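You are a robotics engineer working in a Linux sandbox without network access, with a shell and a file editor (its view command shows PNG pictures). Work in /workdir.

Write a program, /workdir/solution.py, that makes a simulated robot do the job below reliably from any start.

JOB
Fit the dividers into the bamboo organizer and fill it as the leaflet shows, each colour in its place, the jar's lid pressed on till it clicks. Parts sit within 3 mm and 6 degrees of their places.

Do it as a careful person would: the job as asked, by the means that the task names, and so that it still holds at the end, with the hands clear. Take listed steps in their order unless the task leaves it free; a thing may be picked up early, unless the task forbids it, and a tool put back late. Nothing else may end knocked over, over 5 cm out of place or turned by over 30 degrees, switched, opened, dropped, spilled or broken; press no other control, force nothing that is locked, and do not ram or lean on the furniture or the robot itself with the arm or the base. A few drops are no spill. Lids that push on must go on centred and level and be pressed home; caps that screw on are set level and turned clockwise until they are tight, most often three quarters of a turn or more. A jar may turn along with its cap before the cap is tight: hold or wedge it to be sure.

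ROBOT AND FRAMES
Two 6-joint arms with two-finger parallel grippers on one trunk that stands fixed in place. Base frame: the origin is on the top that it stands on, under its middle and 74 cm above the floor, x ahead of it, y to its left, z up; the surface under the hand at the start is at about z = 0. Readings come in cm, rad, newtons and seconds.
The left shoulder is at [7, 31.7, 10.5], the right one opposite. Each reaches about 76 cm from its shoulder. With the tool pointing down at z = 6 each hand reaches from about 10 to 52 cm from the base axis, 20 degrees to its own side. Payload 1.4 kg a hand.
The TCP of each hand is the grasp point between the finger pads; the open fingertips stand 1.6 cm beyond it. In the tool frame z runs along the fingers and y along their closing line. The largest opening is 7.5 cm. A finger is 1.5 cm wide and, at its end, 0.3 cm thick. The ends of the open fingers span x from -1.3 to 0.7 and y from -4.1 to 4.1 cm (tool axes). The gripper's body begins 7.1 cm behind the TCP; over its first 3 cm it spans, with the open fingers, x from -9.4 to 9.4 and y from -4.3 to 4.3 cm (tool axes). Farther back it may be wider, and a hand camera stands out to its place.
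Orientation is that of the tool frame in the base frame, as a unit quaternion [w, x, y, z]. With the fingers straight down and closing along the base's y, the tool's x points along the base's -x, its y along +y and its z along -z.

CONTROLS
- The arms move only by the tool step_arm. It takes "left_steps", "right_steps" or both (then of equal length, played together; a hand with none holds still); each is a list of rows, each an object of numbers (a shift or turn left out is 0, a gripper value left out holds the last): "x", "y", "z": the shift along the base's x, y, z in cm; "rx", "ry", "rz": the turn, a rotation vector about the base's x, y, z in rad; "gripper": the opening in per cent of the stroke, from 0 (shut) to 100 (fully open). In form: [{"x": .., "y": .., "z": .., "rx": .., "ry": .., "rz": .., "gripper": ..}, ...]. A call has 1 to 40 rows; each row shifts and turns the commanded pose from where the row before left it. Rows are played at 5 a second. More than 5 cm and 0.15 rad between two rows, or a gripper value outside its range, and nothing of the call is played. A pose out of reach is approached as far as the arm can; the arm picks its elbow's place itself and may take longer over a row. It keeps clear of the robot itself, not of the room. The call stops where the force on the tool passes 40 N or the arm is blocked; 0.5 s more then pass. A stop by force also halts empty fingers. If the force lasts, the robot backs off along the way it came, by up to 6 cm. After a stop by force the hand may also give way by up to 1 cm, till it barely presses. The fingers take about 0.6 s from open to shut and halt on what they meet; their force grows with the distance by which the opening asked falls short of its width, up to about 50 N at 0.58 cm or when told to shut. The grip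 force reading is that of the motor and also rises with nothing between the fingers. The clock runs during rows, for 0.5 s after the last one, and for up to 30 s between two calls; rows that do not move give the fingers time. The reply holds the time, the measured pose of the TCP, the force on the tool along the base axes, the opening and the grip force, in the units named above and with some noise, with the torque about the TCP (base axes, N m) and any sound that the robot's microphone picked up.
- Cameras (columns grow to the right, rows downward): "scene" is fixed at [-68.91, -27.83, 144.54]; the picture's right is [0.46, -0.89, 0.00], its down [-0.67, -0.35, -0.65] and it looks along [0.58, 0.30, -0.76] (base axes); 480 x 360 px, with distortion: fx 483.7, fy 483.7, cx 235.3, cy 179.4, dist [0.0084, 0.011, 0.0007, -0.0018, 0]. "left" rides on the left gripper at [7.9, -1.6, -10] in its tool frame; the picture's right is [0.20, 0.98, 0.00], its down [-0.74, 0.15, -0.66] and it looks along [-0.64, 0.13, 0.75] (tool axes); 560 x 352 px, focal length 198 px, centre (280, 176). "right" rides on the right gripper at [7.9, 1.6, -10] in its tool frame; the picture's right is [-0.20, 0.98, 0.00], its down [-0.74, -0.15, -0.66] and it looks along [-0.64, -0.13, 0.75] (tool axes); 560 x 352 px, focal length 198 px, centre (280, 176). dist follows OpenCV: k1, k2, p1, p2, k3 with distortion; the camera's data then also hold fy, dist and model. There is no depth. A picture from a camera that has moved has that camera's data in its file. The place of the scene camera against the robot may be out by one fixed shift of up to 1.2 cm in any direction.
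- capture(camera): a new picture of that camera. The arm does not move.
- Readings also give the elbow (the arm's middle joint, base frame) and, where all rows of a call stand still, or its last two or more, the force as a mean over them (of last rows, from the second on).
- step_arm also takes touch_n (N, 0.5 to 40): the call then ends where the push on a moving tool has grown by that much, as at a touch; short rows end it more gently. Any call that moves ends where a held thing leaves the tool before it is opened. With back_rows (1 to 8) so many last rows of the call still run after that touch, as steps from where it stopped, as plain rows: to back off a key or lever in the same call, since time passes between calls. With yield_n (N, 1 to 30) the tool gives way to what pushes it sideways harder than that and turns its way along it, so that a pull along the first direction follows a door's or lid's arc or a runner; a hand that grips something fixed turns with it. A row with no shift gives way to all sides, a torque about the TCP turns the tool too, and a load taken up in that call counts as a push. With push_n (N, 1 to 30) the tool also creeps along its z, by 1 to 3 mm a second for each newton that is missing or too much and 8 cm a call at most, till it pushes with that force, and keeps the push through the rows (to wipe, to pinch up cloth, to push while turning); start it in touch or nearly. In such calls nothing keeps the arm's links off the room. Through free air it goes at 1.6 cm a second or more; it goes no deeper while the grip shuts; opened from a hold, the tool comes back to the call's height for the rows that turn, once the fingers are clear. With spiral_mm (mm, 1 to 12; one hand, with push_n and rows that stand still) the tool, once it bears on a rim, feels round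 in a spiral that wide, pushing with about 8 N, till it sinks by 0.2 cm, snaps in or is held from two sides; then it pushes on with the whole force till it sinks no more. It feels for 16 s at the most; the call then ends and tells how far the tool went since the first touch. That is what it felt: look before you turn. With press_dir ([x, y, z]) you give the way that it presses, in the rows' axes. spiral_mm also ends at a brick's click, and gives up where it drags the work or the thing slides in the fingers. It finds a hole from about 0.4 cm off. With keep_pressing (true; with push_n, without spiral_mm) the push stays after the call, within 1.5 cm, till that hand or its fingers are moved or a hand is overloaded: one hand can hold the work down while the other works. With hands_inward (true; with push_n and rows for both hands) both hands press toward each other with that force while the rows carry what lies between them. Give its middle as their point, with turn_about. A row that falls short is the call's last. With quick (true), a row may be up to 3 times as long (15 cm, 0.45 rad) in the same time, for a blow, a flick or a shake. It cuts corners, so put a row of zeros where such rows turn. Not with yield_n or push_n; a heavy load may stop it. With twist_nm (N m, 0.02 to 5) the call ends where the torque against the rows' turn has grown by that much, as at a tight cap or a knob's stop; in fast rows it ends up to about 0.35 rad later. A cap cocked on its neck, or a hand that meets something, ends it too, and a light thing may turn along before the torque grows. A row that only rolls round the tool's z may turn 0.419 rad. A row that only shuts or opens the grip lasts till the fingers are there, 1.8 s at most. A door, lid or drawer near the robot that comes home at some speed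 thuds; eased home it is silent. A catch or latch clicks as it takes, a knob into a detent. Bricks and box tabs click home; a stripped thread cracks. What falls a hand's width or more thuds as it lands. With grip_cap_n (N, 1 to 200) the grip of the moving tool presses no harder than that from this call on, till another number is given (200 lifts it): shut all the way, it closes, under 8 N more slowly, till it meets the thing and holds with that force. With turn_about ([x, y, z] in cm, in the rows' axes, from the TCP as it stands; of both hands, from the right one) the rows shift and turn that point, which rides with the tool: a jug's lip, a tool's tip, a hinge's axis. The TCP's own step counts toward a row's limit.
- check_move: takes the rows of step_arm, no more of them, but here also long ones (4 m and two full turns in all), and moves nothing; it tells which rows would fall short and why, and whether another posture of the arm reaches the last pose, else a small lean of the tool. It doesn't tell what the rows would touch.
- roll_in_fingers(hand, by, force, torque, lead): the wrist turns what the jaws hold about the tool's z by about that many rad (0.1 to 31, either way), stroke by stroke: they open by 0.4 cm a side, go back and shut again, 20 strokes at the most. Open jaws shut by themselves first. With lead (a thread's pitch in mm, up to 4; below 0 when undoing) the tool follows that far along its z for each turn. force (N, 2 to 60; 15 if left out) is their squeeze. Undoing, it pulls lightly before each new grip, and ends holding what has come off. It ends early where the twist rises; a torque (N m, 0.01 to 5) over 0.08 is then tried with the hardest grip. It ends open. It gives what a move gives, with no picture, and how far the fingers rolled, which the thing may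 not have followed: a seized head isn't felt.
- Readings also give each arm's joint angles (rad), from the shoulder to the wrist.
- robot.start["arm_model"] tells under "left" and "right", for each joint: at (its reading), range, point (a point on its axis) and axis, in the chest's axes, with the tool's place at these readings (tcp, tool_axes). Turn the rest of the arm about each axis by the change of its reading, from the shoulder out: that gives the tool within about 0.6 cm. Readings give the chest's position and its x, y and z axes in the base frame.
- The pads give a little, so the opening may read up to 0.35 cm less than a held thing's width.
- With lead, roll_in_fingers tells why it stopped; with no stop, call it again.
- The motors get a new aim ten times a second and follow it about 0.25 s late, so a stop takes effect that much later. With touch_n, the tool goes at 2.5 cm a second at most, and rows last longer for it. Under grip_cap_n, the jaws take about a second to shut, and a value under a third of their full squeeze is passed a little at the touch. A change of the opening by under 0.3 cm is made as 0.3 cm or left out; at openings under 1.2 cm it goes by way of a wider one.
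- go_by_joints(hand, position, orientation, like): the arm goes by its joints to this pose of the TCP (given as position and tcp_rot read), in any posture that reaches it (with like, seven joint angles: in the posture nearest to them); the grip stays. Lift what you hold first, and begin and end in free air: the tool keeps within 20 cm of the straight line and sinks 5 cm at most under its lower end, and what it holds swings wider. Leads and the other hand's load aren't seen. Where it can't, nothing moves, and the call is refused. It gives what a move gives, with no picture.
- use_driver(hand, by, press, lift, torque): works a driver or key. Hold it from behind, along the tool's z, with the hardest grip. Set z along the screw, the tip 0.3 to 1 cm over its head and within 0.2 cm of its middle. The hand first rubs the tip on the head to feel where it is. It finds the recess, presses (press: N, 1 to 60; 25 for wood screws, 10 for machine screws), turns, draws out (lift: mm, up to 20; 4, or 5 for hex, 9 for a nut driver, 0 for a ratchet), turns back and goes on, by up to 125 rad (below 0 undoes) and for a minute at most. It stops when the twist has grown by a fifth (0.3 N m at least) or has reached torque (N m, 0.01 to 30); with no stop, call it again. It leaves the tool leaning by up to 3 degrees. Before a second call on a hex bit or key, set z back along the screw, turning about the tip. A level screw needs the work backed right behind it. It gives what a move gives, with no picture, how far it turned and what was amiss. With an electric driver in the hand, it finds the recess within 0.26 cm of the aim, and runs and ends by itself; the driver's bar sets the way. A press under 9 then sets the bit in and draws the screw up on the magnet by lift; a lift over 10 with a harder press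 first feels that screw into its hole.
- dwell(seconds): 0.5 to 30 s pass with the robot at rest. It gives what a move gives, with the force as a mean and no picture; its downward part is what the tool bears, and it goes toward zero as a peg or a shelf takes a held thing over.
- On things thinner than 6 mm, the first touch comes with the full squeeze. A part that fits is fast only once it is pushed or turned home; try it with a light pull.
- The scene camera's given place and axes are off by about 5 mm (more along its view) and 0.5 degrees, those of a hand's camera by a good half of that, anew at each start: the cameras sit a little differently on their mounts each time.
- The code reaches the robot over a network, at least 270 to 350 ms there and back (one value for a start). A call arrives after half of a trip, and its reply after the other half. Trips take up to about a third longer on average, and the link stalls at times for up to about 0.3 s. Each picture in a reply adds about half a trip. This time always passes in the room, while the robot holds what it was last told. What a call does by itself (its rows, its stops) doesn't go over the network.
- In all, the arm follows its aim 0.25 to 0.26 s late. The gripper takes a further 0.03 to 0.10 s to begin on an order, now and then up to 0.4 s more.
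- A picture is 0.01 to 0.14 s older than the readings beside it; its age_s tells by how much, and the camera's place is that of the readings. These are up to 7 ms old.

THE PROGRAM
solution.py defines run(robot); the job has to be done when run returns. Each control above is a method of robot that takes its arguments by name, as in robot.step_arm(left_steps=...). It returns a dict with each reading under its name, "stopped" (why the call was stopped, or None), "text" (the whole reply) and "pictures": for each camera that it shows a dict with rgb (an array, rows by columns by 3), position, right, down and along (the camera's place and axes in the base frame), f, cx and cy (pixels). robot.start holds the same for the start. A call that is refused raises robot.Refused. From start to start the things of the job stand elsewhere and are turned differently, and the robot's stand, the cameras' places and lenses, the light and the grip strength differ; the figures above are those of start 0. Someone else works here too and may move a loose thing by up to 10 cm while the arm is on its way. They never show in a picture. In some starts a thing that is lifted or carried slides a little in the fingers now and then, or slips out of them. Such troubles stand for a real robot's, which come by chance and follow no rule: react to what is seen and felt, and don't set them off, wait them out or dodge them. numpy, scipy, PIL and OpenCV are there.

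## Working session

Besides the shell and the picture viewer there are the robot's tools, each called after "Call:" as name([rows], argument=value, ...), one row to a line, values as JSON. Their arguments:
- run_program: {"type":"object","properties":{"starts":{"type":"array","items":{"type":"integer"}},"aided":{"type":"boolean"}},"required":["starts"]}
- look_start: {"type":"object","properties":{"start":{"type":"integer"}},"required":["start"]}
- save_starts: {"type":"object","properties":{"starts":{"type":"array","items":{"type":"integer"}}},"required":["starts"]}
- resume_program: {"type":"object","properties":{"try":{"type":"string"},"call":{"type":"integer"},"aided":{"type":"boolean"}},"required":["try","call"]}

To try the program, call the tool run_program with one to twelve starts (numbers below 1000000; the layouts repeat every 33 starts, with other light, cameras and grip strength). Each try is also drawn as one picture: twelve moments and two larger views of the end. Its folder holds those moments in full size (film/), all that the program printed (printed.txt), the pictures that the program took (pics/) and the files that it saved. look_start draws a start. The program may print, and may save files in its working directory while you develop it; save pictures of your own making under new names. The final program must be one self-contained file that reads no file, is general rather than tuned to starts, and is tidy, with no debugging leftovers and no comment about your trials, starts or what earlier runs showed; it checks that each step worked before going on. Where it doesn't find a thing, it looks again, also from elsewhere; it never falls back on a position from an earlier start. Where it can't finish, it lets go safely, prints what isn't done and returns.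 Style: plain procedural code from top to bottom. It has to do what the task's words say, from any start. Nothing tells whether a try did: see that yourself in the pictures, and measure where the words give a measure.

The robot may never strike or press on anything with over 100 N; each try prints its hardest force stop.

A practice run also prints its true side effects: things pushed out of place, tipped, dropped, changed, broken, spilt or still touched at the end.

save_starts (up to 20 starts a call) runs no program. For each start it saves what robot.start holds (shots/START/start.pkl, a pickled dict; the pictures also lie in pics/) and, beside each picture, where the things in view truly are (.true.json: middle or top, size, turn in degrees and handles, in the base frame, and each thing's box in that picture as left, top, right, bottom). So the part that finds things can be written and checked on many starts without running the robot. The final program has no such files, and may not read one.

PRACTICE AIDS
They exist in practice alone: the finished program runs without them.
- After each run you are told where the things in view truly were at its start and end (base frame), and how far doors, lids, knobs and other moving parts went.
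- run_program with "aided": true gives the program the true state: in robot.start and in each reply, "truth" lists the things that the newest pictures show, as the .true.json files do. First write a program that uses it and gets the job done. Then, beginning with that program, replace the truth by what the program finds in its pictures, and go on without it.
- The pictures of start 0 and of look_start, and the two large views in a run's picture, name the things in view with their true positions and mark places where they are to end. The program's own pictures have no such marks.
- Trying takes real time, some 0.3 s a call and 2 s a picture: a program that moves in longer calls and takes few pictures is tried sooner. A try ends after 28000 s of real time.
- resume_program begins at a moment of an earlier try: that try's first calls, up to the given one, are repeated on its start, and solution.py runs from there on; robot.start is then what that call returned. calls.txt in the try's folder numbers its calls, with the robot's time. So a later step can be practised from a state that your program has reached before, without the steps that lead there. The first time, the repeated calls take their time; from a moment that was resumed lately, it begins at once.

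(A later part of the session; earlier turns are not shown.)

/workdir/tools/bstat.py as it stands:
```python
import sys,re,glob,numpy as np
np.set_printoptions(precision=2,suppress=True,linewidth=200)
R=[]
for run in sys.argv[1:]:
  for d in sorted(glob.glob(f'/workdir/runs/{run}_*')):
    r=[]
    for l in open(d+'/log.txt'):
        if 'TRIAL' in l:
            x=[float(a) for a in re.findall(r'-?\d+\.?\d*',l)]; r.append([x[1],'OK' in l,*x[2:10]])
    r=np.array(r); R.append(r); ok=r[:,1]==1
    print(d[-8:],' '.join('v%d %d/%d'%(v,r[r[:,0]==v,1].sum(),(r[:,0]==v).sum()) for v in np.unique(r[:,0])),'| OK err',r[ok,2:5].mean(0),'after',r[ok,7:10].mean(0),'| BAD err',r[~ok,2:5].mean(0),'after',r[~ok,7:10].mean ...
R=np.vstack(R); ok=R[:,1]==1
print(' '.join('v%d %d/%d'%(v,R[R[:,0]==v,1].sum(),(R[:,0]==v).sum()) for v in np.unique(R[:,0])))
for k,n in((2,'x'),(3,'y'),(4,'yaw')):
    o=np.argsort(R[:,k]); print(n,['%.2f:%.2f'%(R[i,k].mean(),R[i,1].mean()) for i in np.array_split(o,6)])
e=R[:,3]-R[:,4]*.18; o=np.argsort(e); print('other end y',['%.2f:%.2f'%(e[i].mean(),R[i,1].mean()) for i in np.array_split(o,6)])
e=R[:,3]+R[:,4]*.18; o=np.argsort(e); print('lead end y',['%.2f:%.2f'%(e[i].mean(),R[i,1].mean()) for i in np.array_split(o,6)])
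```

Call:
run_program(starts=[66,37,56,75,80,38], aided=true)

```text
start 66: the program ran to its end; ended at 1421 s after 887 calls; force stops 0; side effects: divider long2 is still touched; picture: runs/040_start66/film.png
truly, at the start (base frame, cm): bamboo organizer middle [37.6, 23.8, 2.3], turned -140.0 degrees; long divider middle [54.5, 43.6, 2.5], turned -116.0 degrees; long divider middle [51.4, 45.1, 2.5], turned -116.0 degrees; cross divider middle [48.4, 46.6, 2.5], turned -116.0 degrees; cross divider middle [45.3, 48.2, 2.5], turned -116.0 degrees; short divider middle [42.3, 49.7, 2.5], turned -116.0 degrees; red nail polish middle [23.8, 16.1, 4.0], turned -125.0 degrees; teal nail polish middle [16.8, 20.5, 4.0], turned -149.0 degrees; yellow nail polish middle [16.3, 12.1, 4.0], turned -99.0 degrees; blue nail polish middle [5.7, 14.2, 4.0], turned -109.0 degrees; lipstick stand middle [34.3, -2.1, 2.7], turned -130.0 degrees; pink lipstick middle [30.7, 9.7, 3.6], turned -105.0 degrees; orange lipstick middle [33.2, 4.3, 3.6], turned -163.0 degrees; purple lipstick middle [24.0, 9.4, 3.6], turned -108.0 degrees; cotton swab jar middle [14.4, -2.9, 3.5], turned -101.0 degrees; jar lid middle [25.6, -10.8, 0.7], turned -157.0 degrees
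truly, at the end (base frame, cm): bamboo organizer middle [36.6, 27.6, 2.3], turned 166.0 degrees; long divider middle [54.5, 43.6, 2.5], turned -116.0 degrees; long divider middle [37.2, 30.9, 8.0], turned 167.0 degrees; cross divider middle [48.4, 46.6, 2.5], turned -116.0 degrees; cross divider middle [45.4, 48.1, 2.5], turned -116.0 degrees; short divider middle [42.3, 49.6, 2.5], turned -116.0 degrees; red nail polish middle [23.8, 16.1, 4.0], turned -125.0 degrees; teal nail polish middle [16.8, 20.5, 4.0], turned -149.0 degrees; yellow nail polish middle [16.3, 12.1, 4.0], turned -99.0 degrees; blue nail polish middle [5.7, 14.2, 4.0], turned -109.0 degrees; lipstick stand middle [34.3, -2.1, 2.7], turned -130.0 degrees; orange lipstick middle [33.2, 4.3, 3.6], turned -163.0 degrees; cotton swab jar middle [14.4, -2.9, 3.5], turned -101.0 degrees; jar lid middle [25.6, -10.8, 0.7], turned -157.0 degrees; cactus middle [29.3, -44.9, 8.1], turned -135.0 degrees; divider rack middle [48.4, 46.6, 0.9], turned -116.0 degrees

start 37: the program ran to its end; ended at 1301 s after 846 calls; force stops 0; side effects: divider long2 is still touched; picture: runs/040_start37/film.png
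truly, at the start (base frame, cm): bamboo organizer middle [45.5, 9.2, 2.3], turned 173.0 degrees; long divider middle [73.6, -1.6, 2.5], turned 175.0 degrees; long divider middle [73.9, 1.8, 2.5], turned 175.0 degrees; cross divider middle [74.1, 5.1, 2.5], turned 175.0 degrees; cross divider middle [74.4, 8.5, 2.5], turned 175.0 degrees; short divider middle [74.7, 11.9, 2.5], turned 175.0 degrees; red nail polish middle [34.9, 27.2, 4.0], turned 178.0 degrees; teal nail polish middle [28.5, 25.1, 4.0], turned -154.0 degrees; yellow nail polish middle [20.5, 23.9, 4.0], turned -143.0 degrees; blue nail polish middle [13.3, 15.8, 4.0], turned -178.0 degrees; lipstick stand middle [25.7, 3.4, 2.7], turned -176.0 degrees; pink lipstick middle [28.9, 18.9, 3.6], turned -158.0 degrees; orange lipstick middle [23.9, 14.5, 3.6], turned 167.0 degrees; purple lipstick middle [24.9, 10.2, 3.6], turned 179.0 degrees; cotton swab jar middle [7.6, 8.9, 3.5], turned -158.0 degrees; jar lid middle [22.8, -7.7, 0.7], turned -164.0 degrees
truly, at the end (base frame, cm): bamboo organizer middle [44.7, 6.4, 2.3], turned 124.0 degrees; long divider middle [61.5, 7.7, 2.5], turned 162.0 degrees; long divider middle [47.3, 8.3, 7.6], turned 124.0 degrees; cross divider middle [61.8, 14.8, 2.5], turned 163.0 degrees; cross divider middle [62.7, 18.0, 2.5], turned 163.0 degrees; short divider middle [63.7, 21.4, 2.5], turned 163.0 degrees; red nail polish middle [34.9, 27.2, 4.0], turned 178.0 degrees; teal nail polish middle [28.5, 25.1, 4.0], turned -154.0 degrees; yellow nail polish middle [20.5, 23.9, 4.0], turned -143.0 degrees; blue nail polish middle [13.3, 15.8, 4.0], turned -178.0 degrees; lipstick stand middle [25.7, 3.4, 2.7], turned -176.0 degrees; pink lipstick middle [28.9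, 18.9, 3.6], turned -158.0 degrees; orange lipstick middle [23.9, 14.5, 3.6], turned 167.0 degrees; purple lipstick middle [24.9, 10.2, 3.6], turned 179.0 degrees; cotton swab jar middle [7.6, 8.9, 3.5], turned -158.0 degrees; jar lid middle [22.8, -7.7, 0.7], turned -164.0 degrees

start 56: the program ran to its end; ended at 1328 s after 892 calls; force stops 0; side effects: divider long2 is still touched; picture: runs/040_start56/film.png
truly, at the start (base frame, cm): bamboo organizer middle [37.8, 25.4, 2.3], turned -150.0 degrees; long divider middle [56.8, 40.5, 2.5], turned -158.0 degrees; long divider middle [55.5, 43.7, 2.5], turned -158.0 degrees; cross divider middle [54.2, 46.8, 2.5], turned -158.0 degrees; cross divider middle [52.9, 49.9, 2.5], turned -158.0 degrees; short divider middle [51.6, 53.1, 2.5], turned -158.0 degrees; red nail polish middle [17.4, 21.9, 4.0], turned -112.0 degrees; teal nail polish middle [23.0, 16.1, 4.0], turned -160.0 degrees; yellow nail polish middle [12.1, 24.5, 4.0], turned -130.0 degrees; blue nail polish middle [10.2, 4.0, 4.0], turned -135.0 degrees; lipstick stand middle [30.6, 3.2, 2.7], turned -104.0 degrees; pink lipstick middle [44.4, 11.2, 3.6], turned -118.0 degrees; orange lipstick middle [21.1, 10.0, 3.6], turned -155.0 degrees; purple lipstick middle [13.8, 8.3, 3.6], turned -146.0 degrees; cotton swab jar middle [14.6, -4.3, 3.5], turned -146.0 degrees; jar lid middle [27.6, -12.0, 0.7], turned -149.0 degrees
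truly, at the end (base frame, cm): bamboo organizer middle [38.7, 28.0, 2.3], turned 160.0 degrees; long divider middle [56.8, 40.5, 2.5], turned -158.0 degrees; long divider middle [39.5, 30.7, 8.0], turned 160.0 degrees; cross divider middle [54.2, 46.8, 2.5], turned -158.0 degrees; cross divider middle [52.9, 49.9, 2.5], turned -158.0 degrees; short divider middle [51.6, 53.1, 2.5], turned -158.0 degrees; red nail polish middle [17.4, 21.9, 4.0], turned -112.0 degrees; teal nail polish middle [23.0, 16.1, 4.0], turned -160.0 degrees; yellow nail polish middle [12.1, 24.5, 4.0], turned -130.0 degrees; lipstick stand middle [30.6, 3.2, 2.7], turned -104.0 degrees; pink lipstick middle [44.4, 11.2, 3.6], turned -118.0 degrees; cotton swab jar middle [14.6, -4.3, 3.5], turned -146.0 degrees; jar lid middle [27.6, -12.0, 0.7], turned -149.0 degrees; cactus middle [29.3, -44.9, 8.1], turned -135.0 degrees; divider rack middle [54.2, 46.8, 0.9], turned -158.0 degrees; leaflet middle [61.0, 2.3, 13.3], turned -149.0 degrees

start 75: the program ran to its end; ended at 1411 s after 877 calls; force stops 0; side effects: divider long2 is still touched; picture: runs/040_start75/film.png
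truly, at the start (base frame, cm): bamboo organizer middle [39.3, 23.9, 2.3], turned -139.0 degrees; long divider middle [61.1, 37.4, 2.5], turned -114.0 degrees; long divider middle [58.0, 38.8, 2.5], turned -114.0 degrees; cross divider middle [54.9, 40.2, 2.5], turned -114.0 degrees; cross divider middle [51.8, 41.6, 2.5], turned -114.0 degrees; short divider middle [48.7, 43.0, 2.5], turned -114.0 degrees; red nail polish middle [23.7, 29.4, 4.0], turned -125.0 degrees; teal nail polish middle [17.9, 18.0, 4.0], turned -123.0 degrees; yellow nail polish middle [6.2, 15.4, 4.0], turned -135.0 degrees; blue nail polish middle [16.4, 10.1, 4.0], turned -118.0 degrees; lipstick stand middle [29.9, 4.8, 2.7], turned -154.0 degrees; pink lipstick middle [23.0, 13.2, 3.6], turned -125.0 degrees; orange lipstick middle [24.6, 8.7, 3.6], turned -133.0 degrees; purple lipstick middle [13.8, 15.1, 3.6], turned -152.0 degrees; cotton swab jar middle [15.5, -2.6, 3.5], turned -158.0 degrees; jar lid middle [35.2, -10.9, 0.7], turned -101.0 degrees
truly, at the end (base frame, cm): bamboo organizer middle [40.4, 25.1, 2.3], turned 152.0 degrees; long divider middle [58.7, 36.0, 2.5], turned -131.0 degrees; long divider middle [41.9, 27.5, 7.6], turned 153.0 degrees; cross divider middle [52.2, 39.3, 2.5], turned -130.0 degrees; cross divider middle [49.9, 41.2, 2.5], turned -130.0 degrees; short divider middle [47.2, 43.6, 2.5], turned -130.0 degrees; red nail polish middle [23.7, 29.4, 4.0], turned -125.0 degrees; teal nail polish middle [17.9, 18.0, 4.0], turned -123.0 degrees; yellow nail polish middle [6.2, 15.4, 4.0], turned -135.0 degrees; blue nail polish middle [16.4, 10.1, 4.0], turned -118.0 degrees; lipstick stand middle [29.9, 4.8, 2.7], turned -154.0 degrees; pink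 lipstick middle [23.0, 13.2, 3.6], turned -125.0 degrees; orange lipstick middle [24.6, 8.7, 3.6], turned -133.0 degrees; purple lipstick middle [13.8, 15.1, 3.6], turned -152.0 degrees; jar lid middle [35.2, -10.9, 0.7], turned -101.0 degrees; divider rack middle [52.3, 39.2, 0.9], turned -130.0 degrees

start 80: the program ran to its end; ended at 561 s after 380 calls; force stops 0; side effects: divider long2 is still touched; picture: runs/040_start80/film.png
truly, at the start (base frame, cm): bamboo organizer middle [45.8, 4.0, 2.3], turned 175.0 degrees; long divider middle [76.9, -2.7, 2.5], turned -164.0 degrees; long divider middle [76.0, 0.5, 2.5], turned -164.0 degrees; cross divider middle [75.1, 3.8, 2.5], turned -164.0 degrees; cross divider middle [74.1, 7.1, 2.5], turned -164.0 degrees; short divider middle [73.2, 10.4, 2.5], turned -164.0 degrees; red nail polish middle [32.1, 26.5, 4.0], turned -171.0 degrees; teal nail polish middle [30.4, 16.9, 4.0], turned 179.0 degrees; yellow nail polish middle [21.6, 19.3, 4.0], turned 179.0 degrees; blue nail polish middle [15.5, 18.0, 4.0], turned -168.0 degrees; lipstick stand middle [25.7, -0.6, 2.7], turned -172.0 degrees; pink lipstick middle [41.6, 18.1, 3.6], turned 172.0 degrees; orange lipstick middle [36.1, 20.0, 3.6], turned 159.0 degrees; purple lipstick middle [23.6, 13.1, 3.6], turned -142.0 degrees; cotton swab jar middle [9.8, 8.9, 3.5], turned -176.0 degrees; jar lid middle [17.3, 9.9, 0.7], turned 168.0 degrees
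truly, at the end (base frame, cm): bamboo organizer middle [41.1, 3.2, 2.3], turned 102.0 degrees; long divider middle [59.3, 7.6, 2.5], turned 168.0 degrees; long divider middle [14.2, -5.2, 26.5], turned 72.0 degrees; cross divider middle [60.8, 14.5, 2.5], turned 167.0 degrees; cross divider middle [61.5, 17.4, 2.5], turned 167.0 degrees; short divider middle [62.2, 21.0, 2.5], turned 167.0 degrees; red nail polish middle [32.1, 26.5, 4.0], turned -171.0 degrees; teal nail polish middle [30.4, 16.9, 4.0], turned 179.0 degrees; yellow nail polish middle [21.6, 19.3, 4.0], turned 179.0 degrees; blue nail polish middle [15.5, 18.0, 4.0], turned -168.0 degrees; lipstick stand middle [25.7, -0.6, 2.7], turned -172.0 degrees; pink lipstick middle [41.6, 18.1, 3.6], turned 172.0 degrees; orange lipstick middle [36.1, 20.0, 3.6], turned 159.0 degrees; purple lipstick middle [23.6, 13.1, 3.6], turned -142.0 degrees; cotton swab jar middle [9.8, 8.9, 3.5], turned -176.0 degrees; jar lid middle [17.3, 9.9, 0.7], turned 168.0 degrees

start 38: the program ran to its end; ended at 1657 s after 1050 calls; force stops 0; side effects: divider long2 is still touched; picture: runs/040_start38/film.png
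truly, at the start (base frame, cm): bamboo organizer middle [49.3, 5.3, 2.3], turned 166.0 degrees; long divider middle [74.0, -1.2, 2.5], turned 156.0 degrees; long divider middle [75.4, 1.9, 2.5], turned 156.0 degrees; cross divider middle [76.8, 5.0, 2.5], turned 156.0 degrees; cross divider middle [78.2, 8.1, 2.5], turned 156.0 degrees; short divider middle [79.6, 11.2, 2.5], turned 156.0 degrees; red nail polish middle [32.2, 9.3, 4.0], turned -175.0 degrees; teal nail polish middle [30.8, 16.2, 4.0], turned 169.0 degrees; yellow nail polish middle [33.5, 24.2, 4.0], turned 159.0 degrees; blue nail polish middle [16.5, 14.9, 4.0], turned -145.0 degrees; lipstick stand middle [28.4, -4.7, 2.7], turned 153.0 degrees; pink lipstick middle [33.6, 3.4, 3.6], turned 148.0 degrees; orange lipstick middle [27.7, 10.1, 3.6], turned 173.0 degrees; purple lipstick middle [21.6, 12.2, 3.6], turned 155.0 degrees; cotton swab jar middle [17.2, 2.8, 3.5], turned 165.0 degrees; jar lid middle [15.1, -7.4, 0.7], turned -171.0 degrees
truly, at the end (base frame, cm): bamboo organizer middle [52.2, 22.6, 2.3], turned 152.0 degrees; long divider middle [47.5, -6.0, 2.5], turned 141.0 degrees; long divider middle [53.5, 25.3, 7.9], turned 152.0 degrees; cross divider middle [51.9, -0.7, 2.5], turned 141.0 degrees; cross divider middle [54.0, 1.9, 2.5], turned 141.0 degrees; short divider middle [56.2, 4.5, 2.5], turned 141.0 degrees; red nail polish middle [32.2, 9.3, 4.0], turned -175.0 degrees; teal nail polish middle [30.8, 16.2, 4.0], turned 169.0 degrees; blue nail polish middle [16.5, 14.9, 4.0], turned -145.0 degrees; lipstick stand middle [28.4, -4.7, 2.7], turned 153.0 degrees; pink lipstick middle [33.6, 3.4, 3.6], turned 148.0 degrees; orange lipstick middle [27.7, 10.1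, 3.6], turned 173.0 degrees; purple lipstick middle [21.6, 12.2, 3.6], turned 155.0 degrees; cotton swab jar middle [17.2, 2.8, 3.5], turned 165.0 degrees; jar lid middle [15.1, -7.4, 0.7], turned -171.0 degrees; leaflet middle [57.8, -28.4, 13.3], turned -175.0 degrees
```

```bash
cd /workdir; python3 tools/bstat.py 040; grep -h TRIAL runs/040_*/log.txt | grep BAD | sort -k3,3 -s | cut -c6-150; grep -H TROUBLE runs/040_*/log.txt | cut -c6-20,30-120 | sed 's/ *[0-9]* TROU/ TROU/' | sort | uniq -c
```

```text
_start37 v3 5/8 v4 1/7 v5 5/6 v6 6/7 | OK err [0.   0.07 0.24] after [ 0.04  0.01 -0.02] | BAD err [-0.   -0.03  0.06] after [-0.13 -0.08  0.21]
_start38 v3 7/9 v4 5/9 v5 8/9 v6 9/9 | OK err [ 0.02  0.01 -0.05] after [-0.06  0.03 -0.22] | BAD err [ 0.02 -0.09  0.09] after [ 0.1  -0.07  0.31]
_start56 v3 8/9 v4 5/9 v5 8/9 v6 7/9 | OK err [ 0.06  0.   -0.11] after [ 0.01  0.01 -0.28] | BAD err [ 0.07 -0.01  0.16] after [ 0.05 -0.04  0.57]
_start66 v3 6/9 v4 3/9 v5 8/9 v6 7/9 | OK err [ 0.08  0.01 -0.08] after [ 0.07  0.01 -0.22] | BAD err [ 0.02 -0.03  0.02] after [ 0.15 -0.14  0.26]
_start75 v3 7/9 v4 5/9 v5 6/9 v6 9/9 | OK err [ 0.    0.02 -0.02] after [ 0.05  0.   -0.24] | BAD err [-0.05  0.03 -0.11] after [-0.39 -0.03  0.02]
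_start80 v3 1/1 v4 0/3 v5 2/2 v6 2/2 | OK err [-0.01 -0.06  0.28] after [-0.12  0.01 -0.05] | BAD err [ 0.01 -0.09  0.07] after [-0.1  -0.05  0.48]
v3 34/45 v4 19/46 v5 37/44 v6 40/45
x ['-0.14:0.77', '-0.05:0.73', '0.00:0.50', '0.06:0.73', '0.08:0.80', '0.21:0.80']
y ['-0.12:0.63', '-0.05:0.57', '-0.02:0.67', '0.01:0.83', '0.06:0.83', '0.16:0.80']
yaw ['-0.48:0.73', '-0.27:0.90', '-0.07:0.63', '0.08:0.67', '0.25:0.73', '0.51:0.67']
other end y ['-0.16:0.57', '-0.08:0.70', '-0.02:0.63', '0.04:0.77', '0.07:0.83', '0.18:0.83']
lead end y ['-0.16:0.53', '-0.07:0.87', '-0.02:0.73', '0.01:0.63', '0.08:0.77', '0.17:0.80']
TRIAL 3 [-0.07 -0.03  0.02] BAD [ 1.19 -0.09  0.08] [-0.39 -0.61] true z 6.0 tilt 3 
TRIAL 3 [ 0.07 -0.11 -0.12] BAD [ 0.92 -0.09  0.25] [-0.25  1.11] true z 6.2 tilt 3 
TRIAL 3 [ 0.03 -0.02 -0.02] BAD [ 0.81 -0.11  0.25] [-0.17  0.74] true z 6.2 tilt 2 
TRIAL 3 [ 0.14  0.21 -0.16] BAD [0.14 1.17 0.45] [ 0.06 -0.11] true z 5.9 tilt 4 
TRIAL 3 [-0.   -0.29  0.04] BAD [0.   0.27 0.77] [-0.4   0.27] true z 6.5 tilt 1 
TRIAL 3 [-0.02 -0.06  0.41] BAD [-0.06  1.74  1.42] [-0.32  0.74] true z 5.8 tilt 5 
TRIAL 3 [ 0.11 -0.02 -0.11] BAD [ 1.95 -0.15  0.17] [-0.27  0.17] true z 5.5 tilt 6 
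TRIAL 3 [-0.05 -0.05 -0.54] BAD [-0.34  2.46  1.53] [-0.11 -0.28] true z 5.3 tilt 8 
TRIAL 3 [0.05 0.01 0.48] BAD [ 2.45 -0.41  0.04] [-0.22  0.66] true z 5.6 tilt 5 
TRIAL 3 [ 0.02  0.05 -0.27] BAD [ 2.07 -0.32  0.04] [-0.11  0.23] true z 5.6 tilt 6 
TRIAL 3 [-0.17 -0.02 -0.4 ] BAD [ 1.88 -0.26 -0.07] [-0.35 -0.69] true z 5.7 tilt 5 
TRIAL 4 [-0.07 -0.03  0.02] BAD [ 0.37 -0.2  -0.87] [ 0.05 -0.17] true z 6.4 tilt 1 early
TRIAL 4 [ 0.07 -0.11 -0.12] BAD [-0.01  1.98  0.16] [-0.08  0.51] true z 5.6 tilt 6 
TRIAL 4 [-0.03  0.07  0.15] BAD [ 0.16 -0.03 -0.84] [ 0.06 -0.6 ] true z 6.5 tilt 1 early
TRIAL 4 [ 0.03 -0.02 -0.02] BAD [-0.03  1.96  0.17] [-0.01  0.3 ] true z 5.6 tilt 6 
TRIAL 4 [-0.11  0.14  0.66] BAD [-0.02  1.85 -0.2 ] [0.2  0.84] true z 5.7 tilt 5 
TRIAL 4 [ 0.06 -0.03  0.22] BAD [-0.    1.65  0.15] [0.01 0.64] true z 5.8 tilt 5 
TRIAL 4 [ 0.14  0.21 -0.16] BAD [-0.03  1.79  0.31] [0.34 0.35] true z 5.7 tilt 5 
TRIAL 4 [-0.   -0.29  0.04] BAD [-0.    1.25  0.23] [-0.38  0.75] true z 5.9 tilt 4 
TRIAL 4 [-0.19 -0.08  0.52] BAD [-0.04  1.82 -0.27] [0.07 1.09] true z 5.8 tilt 5 
TRIAL 4 [ 0.02 -0.09  0.34] BAD [ 0.    1.42 -0.09] [-0.03  0.7 ] true z 5.9 tilt 4 
TRIAL 4 [-0.05 -0.05 -0.54] BAD [0.07 2.3  0.33] [-0.17 -0.13] true z 5.3 tilt 7 
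TRIAL 4 [-0.02 -0.06  0.41] BAD [-0.04  2.52 -0.14] [-0.29  0.95] true z 5.4 tilt 7 
TRIAL 4 [0.05 0.01 0.48] BAD [0.12 1.97 0.32] [-0.14  0.75] true z 5.6 tilt 6 
TRIAL 4 [0.14 0.02 0.22] BAD [ 0.24  0.14 -0.76] [0.13 0.27] true z 6.5 tilt 0 early
TRIAL 4 [-0.05 -0.05 -0.54] BAD [-0.16  2.49  0.16] [ 0.06 -0.26] true z 5.2 tilt 8 
TRIAL 4 [ 0.09 -0.03 -0.5 ] BAD [0.05 1.89 0.25] [-0.15 -0.13] true z 5.6 tilt 5 
TRIAL 4 [-0.02 -0.06  0.41] BAD [0.12 1.85 0.14] [-0.04  0.77] true z 5.6 tilt 5 
TRIAL 4 [0.05 0.01 0.48] BAD [0.29 2.23 0.27] [-0.19  0.74] true z 5.5 tilt 6 
TRIAL 4 [0.14 0.02 0.22] BAD [0.16 2.24 0.12] [0.11 0.34] true z 5.5 tilt 7 
TRIAL 4 [-0.12 -0.09 -0.01] BAD [0.21 2.12 0.21] [-0.23  0.44] true z 5.5 tilt 6 
TRIAL 4 [-0.14  0.16  0.2 ] BAD [0.23 2.14 0.07] [0.02 0.26] true z 5.5 tilt 6 
TRIAL 4 [ 0.08  0.04 -0.05] BAD [ 0.02  2.4  -0.08] [ 0.04 -0.21] true z 5.2 tilt 8 
TRIAL 4 [-0.12 -0.04  0.18] BAD [0.07 2.47 0.15] [-0.02  0.7 ] true z 5.3 tilt 8 
TRIAL 4 [-0.17 -0.02 -0.4 ] BAD [ 0.18 -0.07 -0.44] [0.2  0.17] true z 6.5 tilt 1 early
TRIAL 4 [-0.03 -0.01  0.6 ] BAD [ 0.2  -0.18 -0.54] [0.1  0.79] true z 6.5 tilt 1 early
TRIAL 4 [ 0.05 -0.11  0.19] BAD [0.07 1.68 0.13] [-0.05  0.6 ] true z 5.6 tilt 5 
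TRIAL 4 [ 0.01 -0.16 -0.59] BAD [0.02 1.89 0.11] [-0.21  0.06] true z 5.5 tilt 6 
TRIAL 5 [ 0.07 -0.11 -0.12] BAD [-0.02  1.99 -0.04] [-0.18 -0.84] true z 5.6 tilt 6 
TRIAL 5 [-0.   -0.29  0.04] BAD [ 0.03  0.55 -0.69] [-0.15 -0.89] true z 6.4 tilt 1 
TRIAL 5 [ 0.11 -0.02 -0.11] BAD [ 0.25  1.51 -0.17] [0.14 0.  ] true z 5.8 tilt 5 
TRIAL 5 [-0.02 -0.06  0.41] BAD [ 1.92 -0.24 -1.17] [-0.36  0.27] true z 5.8 tilt 5 
TRIAL 5 [-0.06  0.16 -0.34] BAD [ 1.85 -0.17 -1.3 ] [-0.01 -0.45] true z 5.8 tilt 5 
TRIAL 5 [ 0.07 -0.08  0.1 ] BAD [ 2.27 -0.33 -1.05] [-0.13 -0.07] true z 5.6 tilt 7 
TRIAL 5 [ 0.08  0.04 -0.05] BAD [ 0.18 -0.18 -0.84] [0.08 0.26] true z 6.5 tilt 0 early
TRIAL 6 [-0.07 -0.03  0.02] BAD [ 0.45  0.05 -0.49] [-0.15  0.43] true z 4.6 tilt 12 
TRIAL 6 [0.4  0.13 0.04] BAD [ 0.14  1.46 -0.03] [0.14 0.19] true z 5.9 tilt 4 
TRIAL 6 [-0.02 -0.06  0.41] BAD [ 0.12  1.6  -0.56] [0.19 1.77] true z 5.8 tilt 5 
TRIAL 6 [ 0.09 -0.03 -0.5 ] BAD [ 0.02  2.06 -0.07] [-0.11 -0.39] true z 5.5 tilt 6 
TRIAL 6 [-0.02 -0.06  0.41] BAD [0.06 1.96 0.13] [-0.12  0.84] true z 5.7 tilt 5 
      8 040_start37/log TROUBLE the first long divider or its place has moved
     28 040_start80/log TROUBLE the first long divider cannot be put in as it is held
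```

```bash
cd /workdir; ls; wc -l src/*.py main.py; cat src/i_put.py
```

```text
__pycache__
build.py
main.py
pics
runs
shots
solution.py
src
start0
tools
v
   175 src/a_math.py
   159 src/b_shapes.py
   159 src/c_filter.py
   261 src/d_vision.py
   328 src/e_seeing.py
   140 src/f_ways.py
   140 src/g_moves.py
   192 src/h_grips.py
   243 src/i_put.py
   240 src/j_drag.py
   287 src/k_fallen.py
    53 src/y_survey.py
   182 src/z_run.py
  2559 main.py
  5118 total


# ---------------------------------------------------------------- putting parts in

# A divider's stance: the depths of its leading and its other end under the rim, and its shift lengthwise.
HOVERING = np.array([-0.35, -1.75, -0.19])
# Offsets from the seat at which a part is tried, one after the other.
TRIAL_OFFSETS = pose([0, -0.1, 0.1, 0.2, -0.2, -0.1, 0.1], [0, 0.1, -0.12, 0.2, -0.2, 0, 0.3])


def tool_over_seat(name, offset):
    """The tool's pose that holds the part at this offset from its seat."""
    return seat_of(name) @ offset @ S.turn @ relative('hand', name)


def off_seat(name):
    """The part's shift and turn away from its seat, along the seat's axes."""
    offsets = inverse(seat_of(name)) @ place_of(name) @ inverse(PARTS[name].turns)
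    offset = to_twist(offsets[np.trace(offsets, axis1=1, axis2=2).argmax()])
    return offset * [1, 1, 1, 1, 1, len(PARTS[name].turns) <= 2]


def turn_on_seat(name):
    return pose(yaw=yaw_of(inverse(seat_of(name)) @ place_of(name)))


def slanted(name, stances):
    """A divider's offsets from its seat in these stances."""
    leading, other, along = stances.T
    return pose(along, 0, PARTS[name].entry - (leading + other) / 2,
                pitch=(leading - other) / (2 * SHAPES[name].half[0]))


def stance_of(name):
    along, _, height, _, pitch, _ = off_seat(name)
    slant = pitch * SHAPES[name].half[0]
    return np.array([PARTS[name].entry - height + slant, PARTS[name].entry - height - slant, along])


def wiggle(rows, size):
    """Offsets that sweep to and fro: lengthwise, crosswise and about the upright axis."""
    phase = S.random.uniform(0, 100) + np.arange(rows)
    size = size * np.minimum(1, np.arange(rows)[::-1] / 2)
    return pose(size * np.sin(0.8 * phase), size * np.sin(1.13 * phase), 0, 0.08 * size * np.sin(0.61 * phase))


def choose_turn(name):
    """Choose which way round the held part goes in. A divider that has swung too far is levelled first."""
    item = PARTS[name]
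    tools = seat_of(name) @ item.turns @ relative('hand', name)
    costs = cost_of_grips(tools, item.entry + 1.2, loose_for(item.width), obstacles(name))
    if costs.min() > 8 and name in DIVIDERS and norm(difference(S.grip, relative('hand', name))[3:]) > 7 * DEG:
        level(name)
        tools = seat_of(name) @ item.turns @ relative('hand', name)
        costs = cost_of_grips(tools, item.entry + 1.2, loose_for(item.width), obstacles(name))
    if not np.isfinite(costs.min()):
        gaps = clearance(tools, hand_balls(S.opening), obstacles(name))
        costs = np.where(gaps > -0.15, effort(tools, item.entry + 1.2) - 10 * gaps, np.inf)
    if not np.isfinite(costs.min()):
        raise NoWay(f'the {name} cannot be put in as it is held')
    S.turn = item.turns[(costs + 0.02 * apart(place_of('hand'), tools)).argmin()]


def line_up(name, offset):
    """Bring the held part to just over its way in, guided by the camera."""
    item = PARTS[name]
    start = offset @ (slanted(name, HOVERING) if name in DIVIDERS else pose(z=item.entry + 0.3))
    for height, tolerance in ((0.3, 0.2), (0, 0.1), (0, 0.07)):
        look(item.home)
        goal = tool_over_seat(name, raised(start, height))
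        if S.lost & {name, item.home, 'organizer'} or apart(place_of('hand'), goal) > 4:
            raise Trouble(f'the {name} or its place has moved')
        settle(goal, tolerance)
    TRACE('over', name, off_seat(name), None)


def take_stance(name, offset, stance, rows, sweep=0.0):
    """Lead a divider to a stance, with a sideways sweep of its other end. Gives the stance that it reaches."""
    shares = np.arange(1, rows + 1) / rows
    wave = sweep * np.sin(2 * np.pi * shares) / 2
    offsets = offset @ slanted(name, S.stance + shares[:, None] * (np.array(stance) - S.stance))
    aims = reading_for(tool_over_seat(name, offsets @ pose(y=wave, yaw=-wave / SHAPES[name].half[0])))
    play(list(pose(*S.trail) @ aims))
    S.stance = np.array(stance)
    TRACE('start', name, off_seat(name), np.r_[stance_of(name), S.reply['left_contact_force']])
    return stance_of(name)


def start_in_grooves(name, offset):
    """Lower one end of a divider into its groove, push it home and let the other follow. Tells if it did.

    If an end catches, the next try starts that much farther from it.
    """
    S.stance, S.trail = HOVERING, difference(S.reading, S.aim)[:3]
    for depth in (0.2, 0.33, 0.46):
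        take_stance(name, offset, HOVERING + [depth, depth, 0], 1)
        S.trail[:2] = difference(S.reading, S.aim)[:2]
    take_stance(name, offset, (0.6, -0.8, -0.15), 4)
    take_stance(name, offset, (0.65, -0.6, 0.25), 3)
    if take_stance(name, offset, (0.8, 0.45, 0.45), 10, 0.15)[:2].sum() < 0.5 and push() > 3:
        S.lead = max(S.lead - 0.14, -0.35)
        return False
    take_stance(name, offset, (1.3, 1.35, 0.4), 8, 0.3)
    # The organizer slides along with the divider, and an end that catches turns it in the fingers.
    loosen_on_table('organizer', 0.25, 0.015)
    loosen(name, [0.05, 0.005, 0.05, 0.001, 0.07, 0.001], relative('hand', name) @ PADS)
    look('organizer')
    TRACE('started', name, off_seat(name), stance_of(name))
    leading, other, _ = stance_of(name)
    if min(leading, other) < 0.36:
        S.lead = np.clip(S.lead + (0.08 if leading > other else -0.14), -0.35, 0.25)
        return False
    hold_to(name, 'organizer', PARTS[name].place @ pose(0.05, 0, off_seat(name)[2]), [0.1, 0.1, 9, 9, 9, 0.01])
    return True


def push():
    return S.reply['left_contact_force'][2]


def lower(name, offset, bottom):
    """Lower the part with a light push, wiggling it where it catches. Tells if it got down."""
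    aim = height = lowest = off_seat(name)[2]
    stalls, free = 0, np.clip(push(), -1, 1)
    while stalls < 5:
        tight = stalls > 0 or name in DIVIDERS[2:] and 1.7 < height < 2.9
        before, aim = aim, max(aim - (0.3 if tight else 0.55), height - (0.45 if stalls % 2 else 0.75), bottom - 0.3)
        rows, size = (10, 0.1 + 0.07 * stalls) if tight else (3, 0)
        offsets = offset @ pose(z=np.linspace(before, aim, rows + 1)[1:]) @ wiggle(rows, size)
        play(list(reading_for(tool_over_seat(name, offsets))))
        height = off_seat(name)[2]
        TRACE('lower', name, np.array([aim, height, stalls]), np.array(S.reply['left_contact_force']))
        if height < bottom + (0.25 if push() - free > 4 else 0.15):
            return True
        stalls = stalls + 1 if push() - free > 4 or height > lowest - 0.12 else 0
        lowest = min(lowest, height)
    return False


def press_down(limit, way):
    """Lower the held part by this way, or until it snaps or pushes back this hard. Tells if it snapped."""
    free, lowest = np.clip(push(), -1, 1), S.reading[2, 3] - way
    for _ in range(int(way / 0.14) + 8):
        play([raised(S.aim, -0.07), raised(S.aim, -0.14)])
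        TRACE('press', '', S.reading[2, 3] - lowest, np.array(S.reply['left_contact_force']))
        snapped = 'snap' in S.reply['text'] or 'click' in S.reply['text']
        if snapped or push() - free > limit or S.reading[2, 3] < lowest:
            break
    if push() - free > 6:
        play([raised(S.aim, S.reading[2, 3] + 0.1 - S.aim[2, 3])])
    return snapped


def move_to_middle(name):
    """Move the held part, and what it sits in, to the middle of its place in the organizer."""
    item = PARTS[name]
    place = item.place if item.home == 'organizer' else PARTS[item.home].place @ item.place
    for _ in range(6):
        miss = (place_of('organizer') @ place - place_of(name))[:2, 3]
        TRACE('middle', name, miss, S.reply['left_contact_force'])
        if norm(miss) < 0.05:
            return
        nudge(np.r_[miss, 0, 0, 0, 0])


def touch_down(name):
    """Bring the held part, which hangs over its seat, down to it. The lid is pressed on."""
    home = PARTS[name].home
    look(home)
    settle(tool_over_seat(name, pose(z=0.9 if name == 'lid' else 0.15)), 0.09)
    if name == 'lid':
        S.snapped = press_down(34, off_seat(name)[2] + 0.3)
        loosen_on_table('jar', 0.2, 0.01)
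        allow_for_moving('lid')
    look(home)
    if name == 'lid' and S.snapped:
        hold_to('lid', 'jar', PARTS['lid'].place, [0.03, 0.03, 9, 9, 9, 9])
    move_to_middle(name)


def leave_in_place(name):
    item = PARTS[name]
    let_go()
    set_frame(name, item.home, item.place, np.repeat([0.2, 0.02], 3))
    loosen_on_table('organizer', 0.1, 0.01)
    if item.home != 'organizer':
        loosen_on_table(item.home, 0.2, 0.02)
    S.fallen.discard(name)


def goes_in(name, offset):
    """Try the held part at this offset from its seat. If it catches, lift it out again."""
    item = PARTS[name]
    if name in DIVIDERS:
        offset = pose(S.lead, offset[1, 3])
    line_up(name, offset)
    if name in DIVIDERS:
        inside = start_in_grooves(name, offset) and lower(name, np.eye(4), 0)
    else:
        inside = lower(name, offset, 1.1 if name == 'lid' else 0.7)
    if not inside:
        TRACE('caught', name, off_seat(name), None)
        slide(raised(place_of('hand'), item.entry + 1.3 - off_seat(name)[2]), 0.4)
        allow_for_moving(name)
        loosen_on_table('organizer', 0.2, 0.02)
    return inside


def put_in(name):
    """Put the held part onto its seat and let go of it."""
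    S.lead = 0
    for count, offset in enumerate(TRIAL_OFFSETS):
        if count and (count % 3 == 0 or name not in look().seen):
            # The part's outline shows better over the place where it was taken.
            with suppress(NoWay):
                travel(raised(S.taken_from, 3.5) @ relative('hand', name))
                allow_for_moving(name)
                look()
        choose_turn(name)
        travel(tool_over_seat(name, pose(z=PARTS[name].entry + 1.2)))
        if goes_in(name, offset):
            break
    else:
        raise Trouble(f'the {name} does not go in')
    if name not in DIVIDERS:
        touch_down(name)
    leave_in_place(name)


def centre(name):
    """Grip a part that stands in its cell and slide it to the middle. A closed jar is held by its lid."""
    item = handle = PARTS[name]
    grips = item.grips
    if 'lid' in riding_with(name)[1:]:
        handle = PARTS['lid']
        grips = handle.place @ handle.grips
    costs = cost_of_grips(place_of(name) @ grips, 0.4, narrow_for(handle.width), obstacles()) + handle.costs[:, None]
    grasp(name, grips[cheapest_grip(name, grips, costs)], 0.15, handle.width)
    S.turn = turn_on_seat(name)
    if name == 'stand':
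        S.turn = item.turns[apart(S.turn, item.turns).argmin()]
    touch_down(name)
    leave_in_place(name)
```

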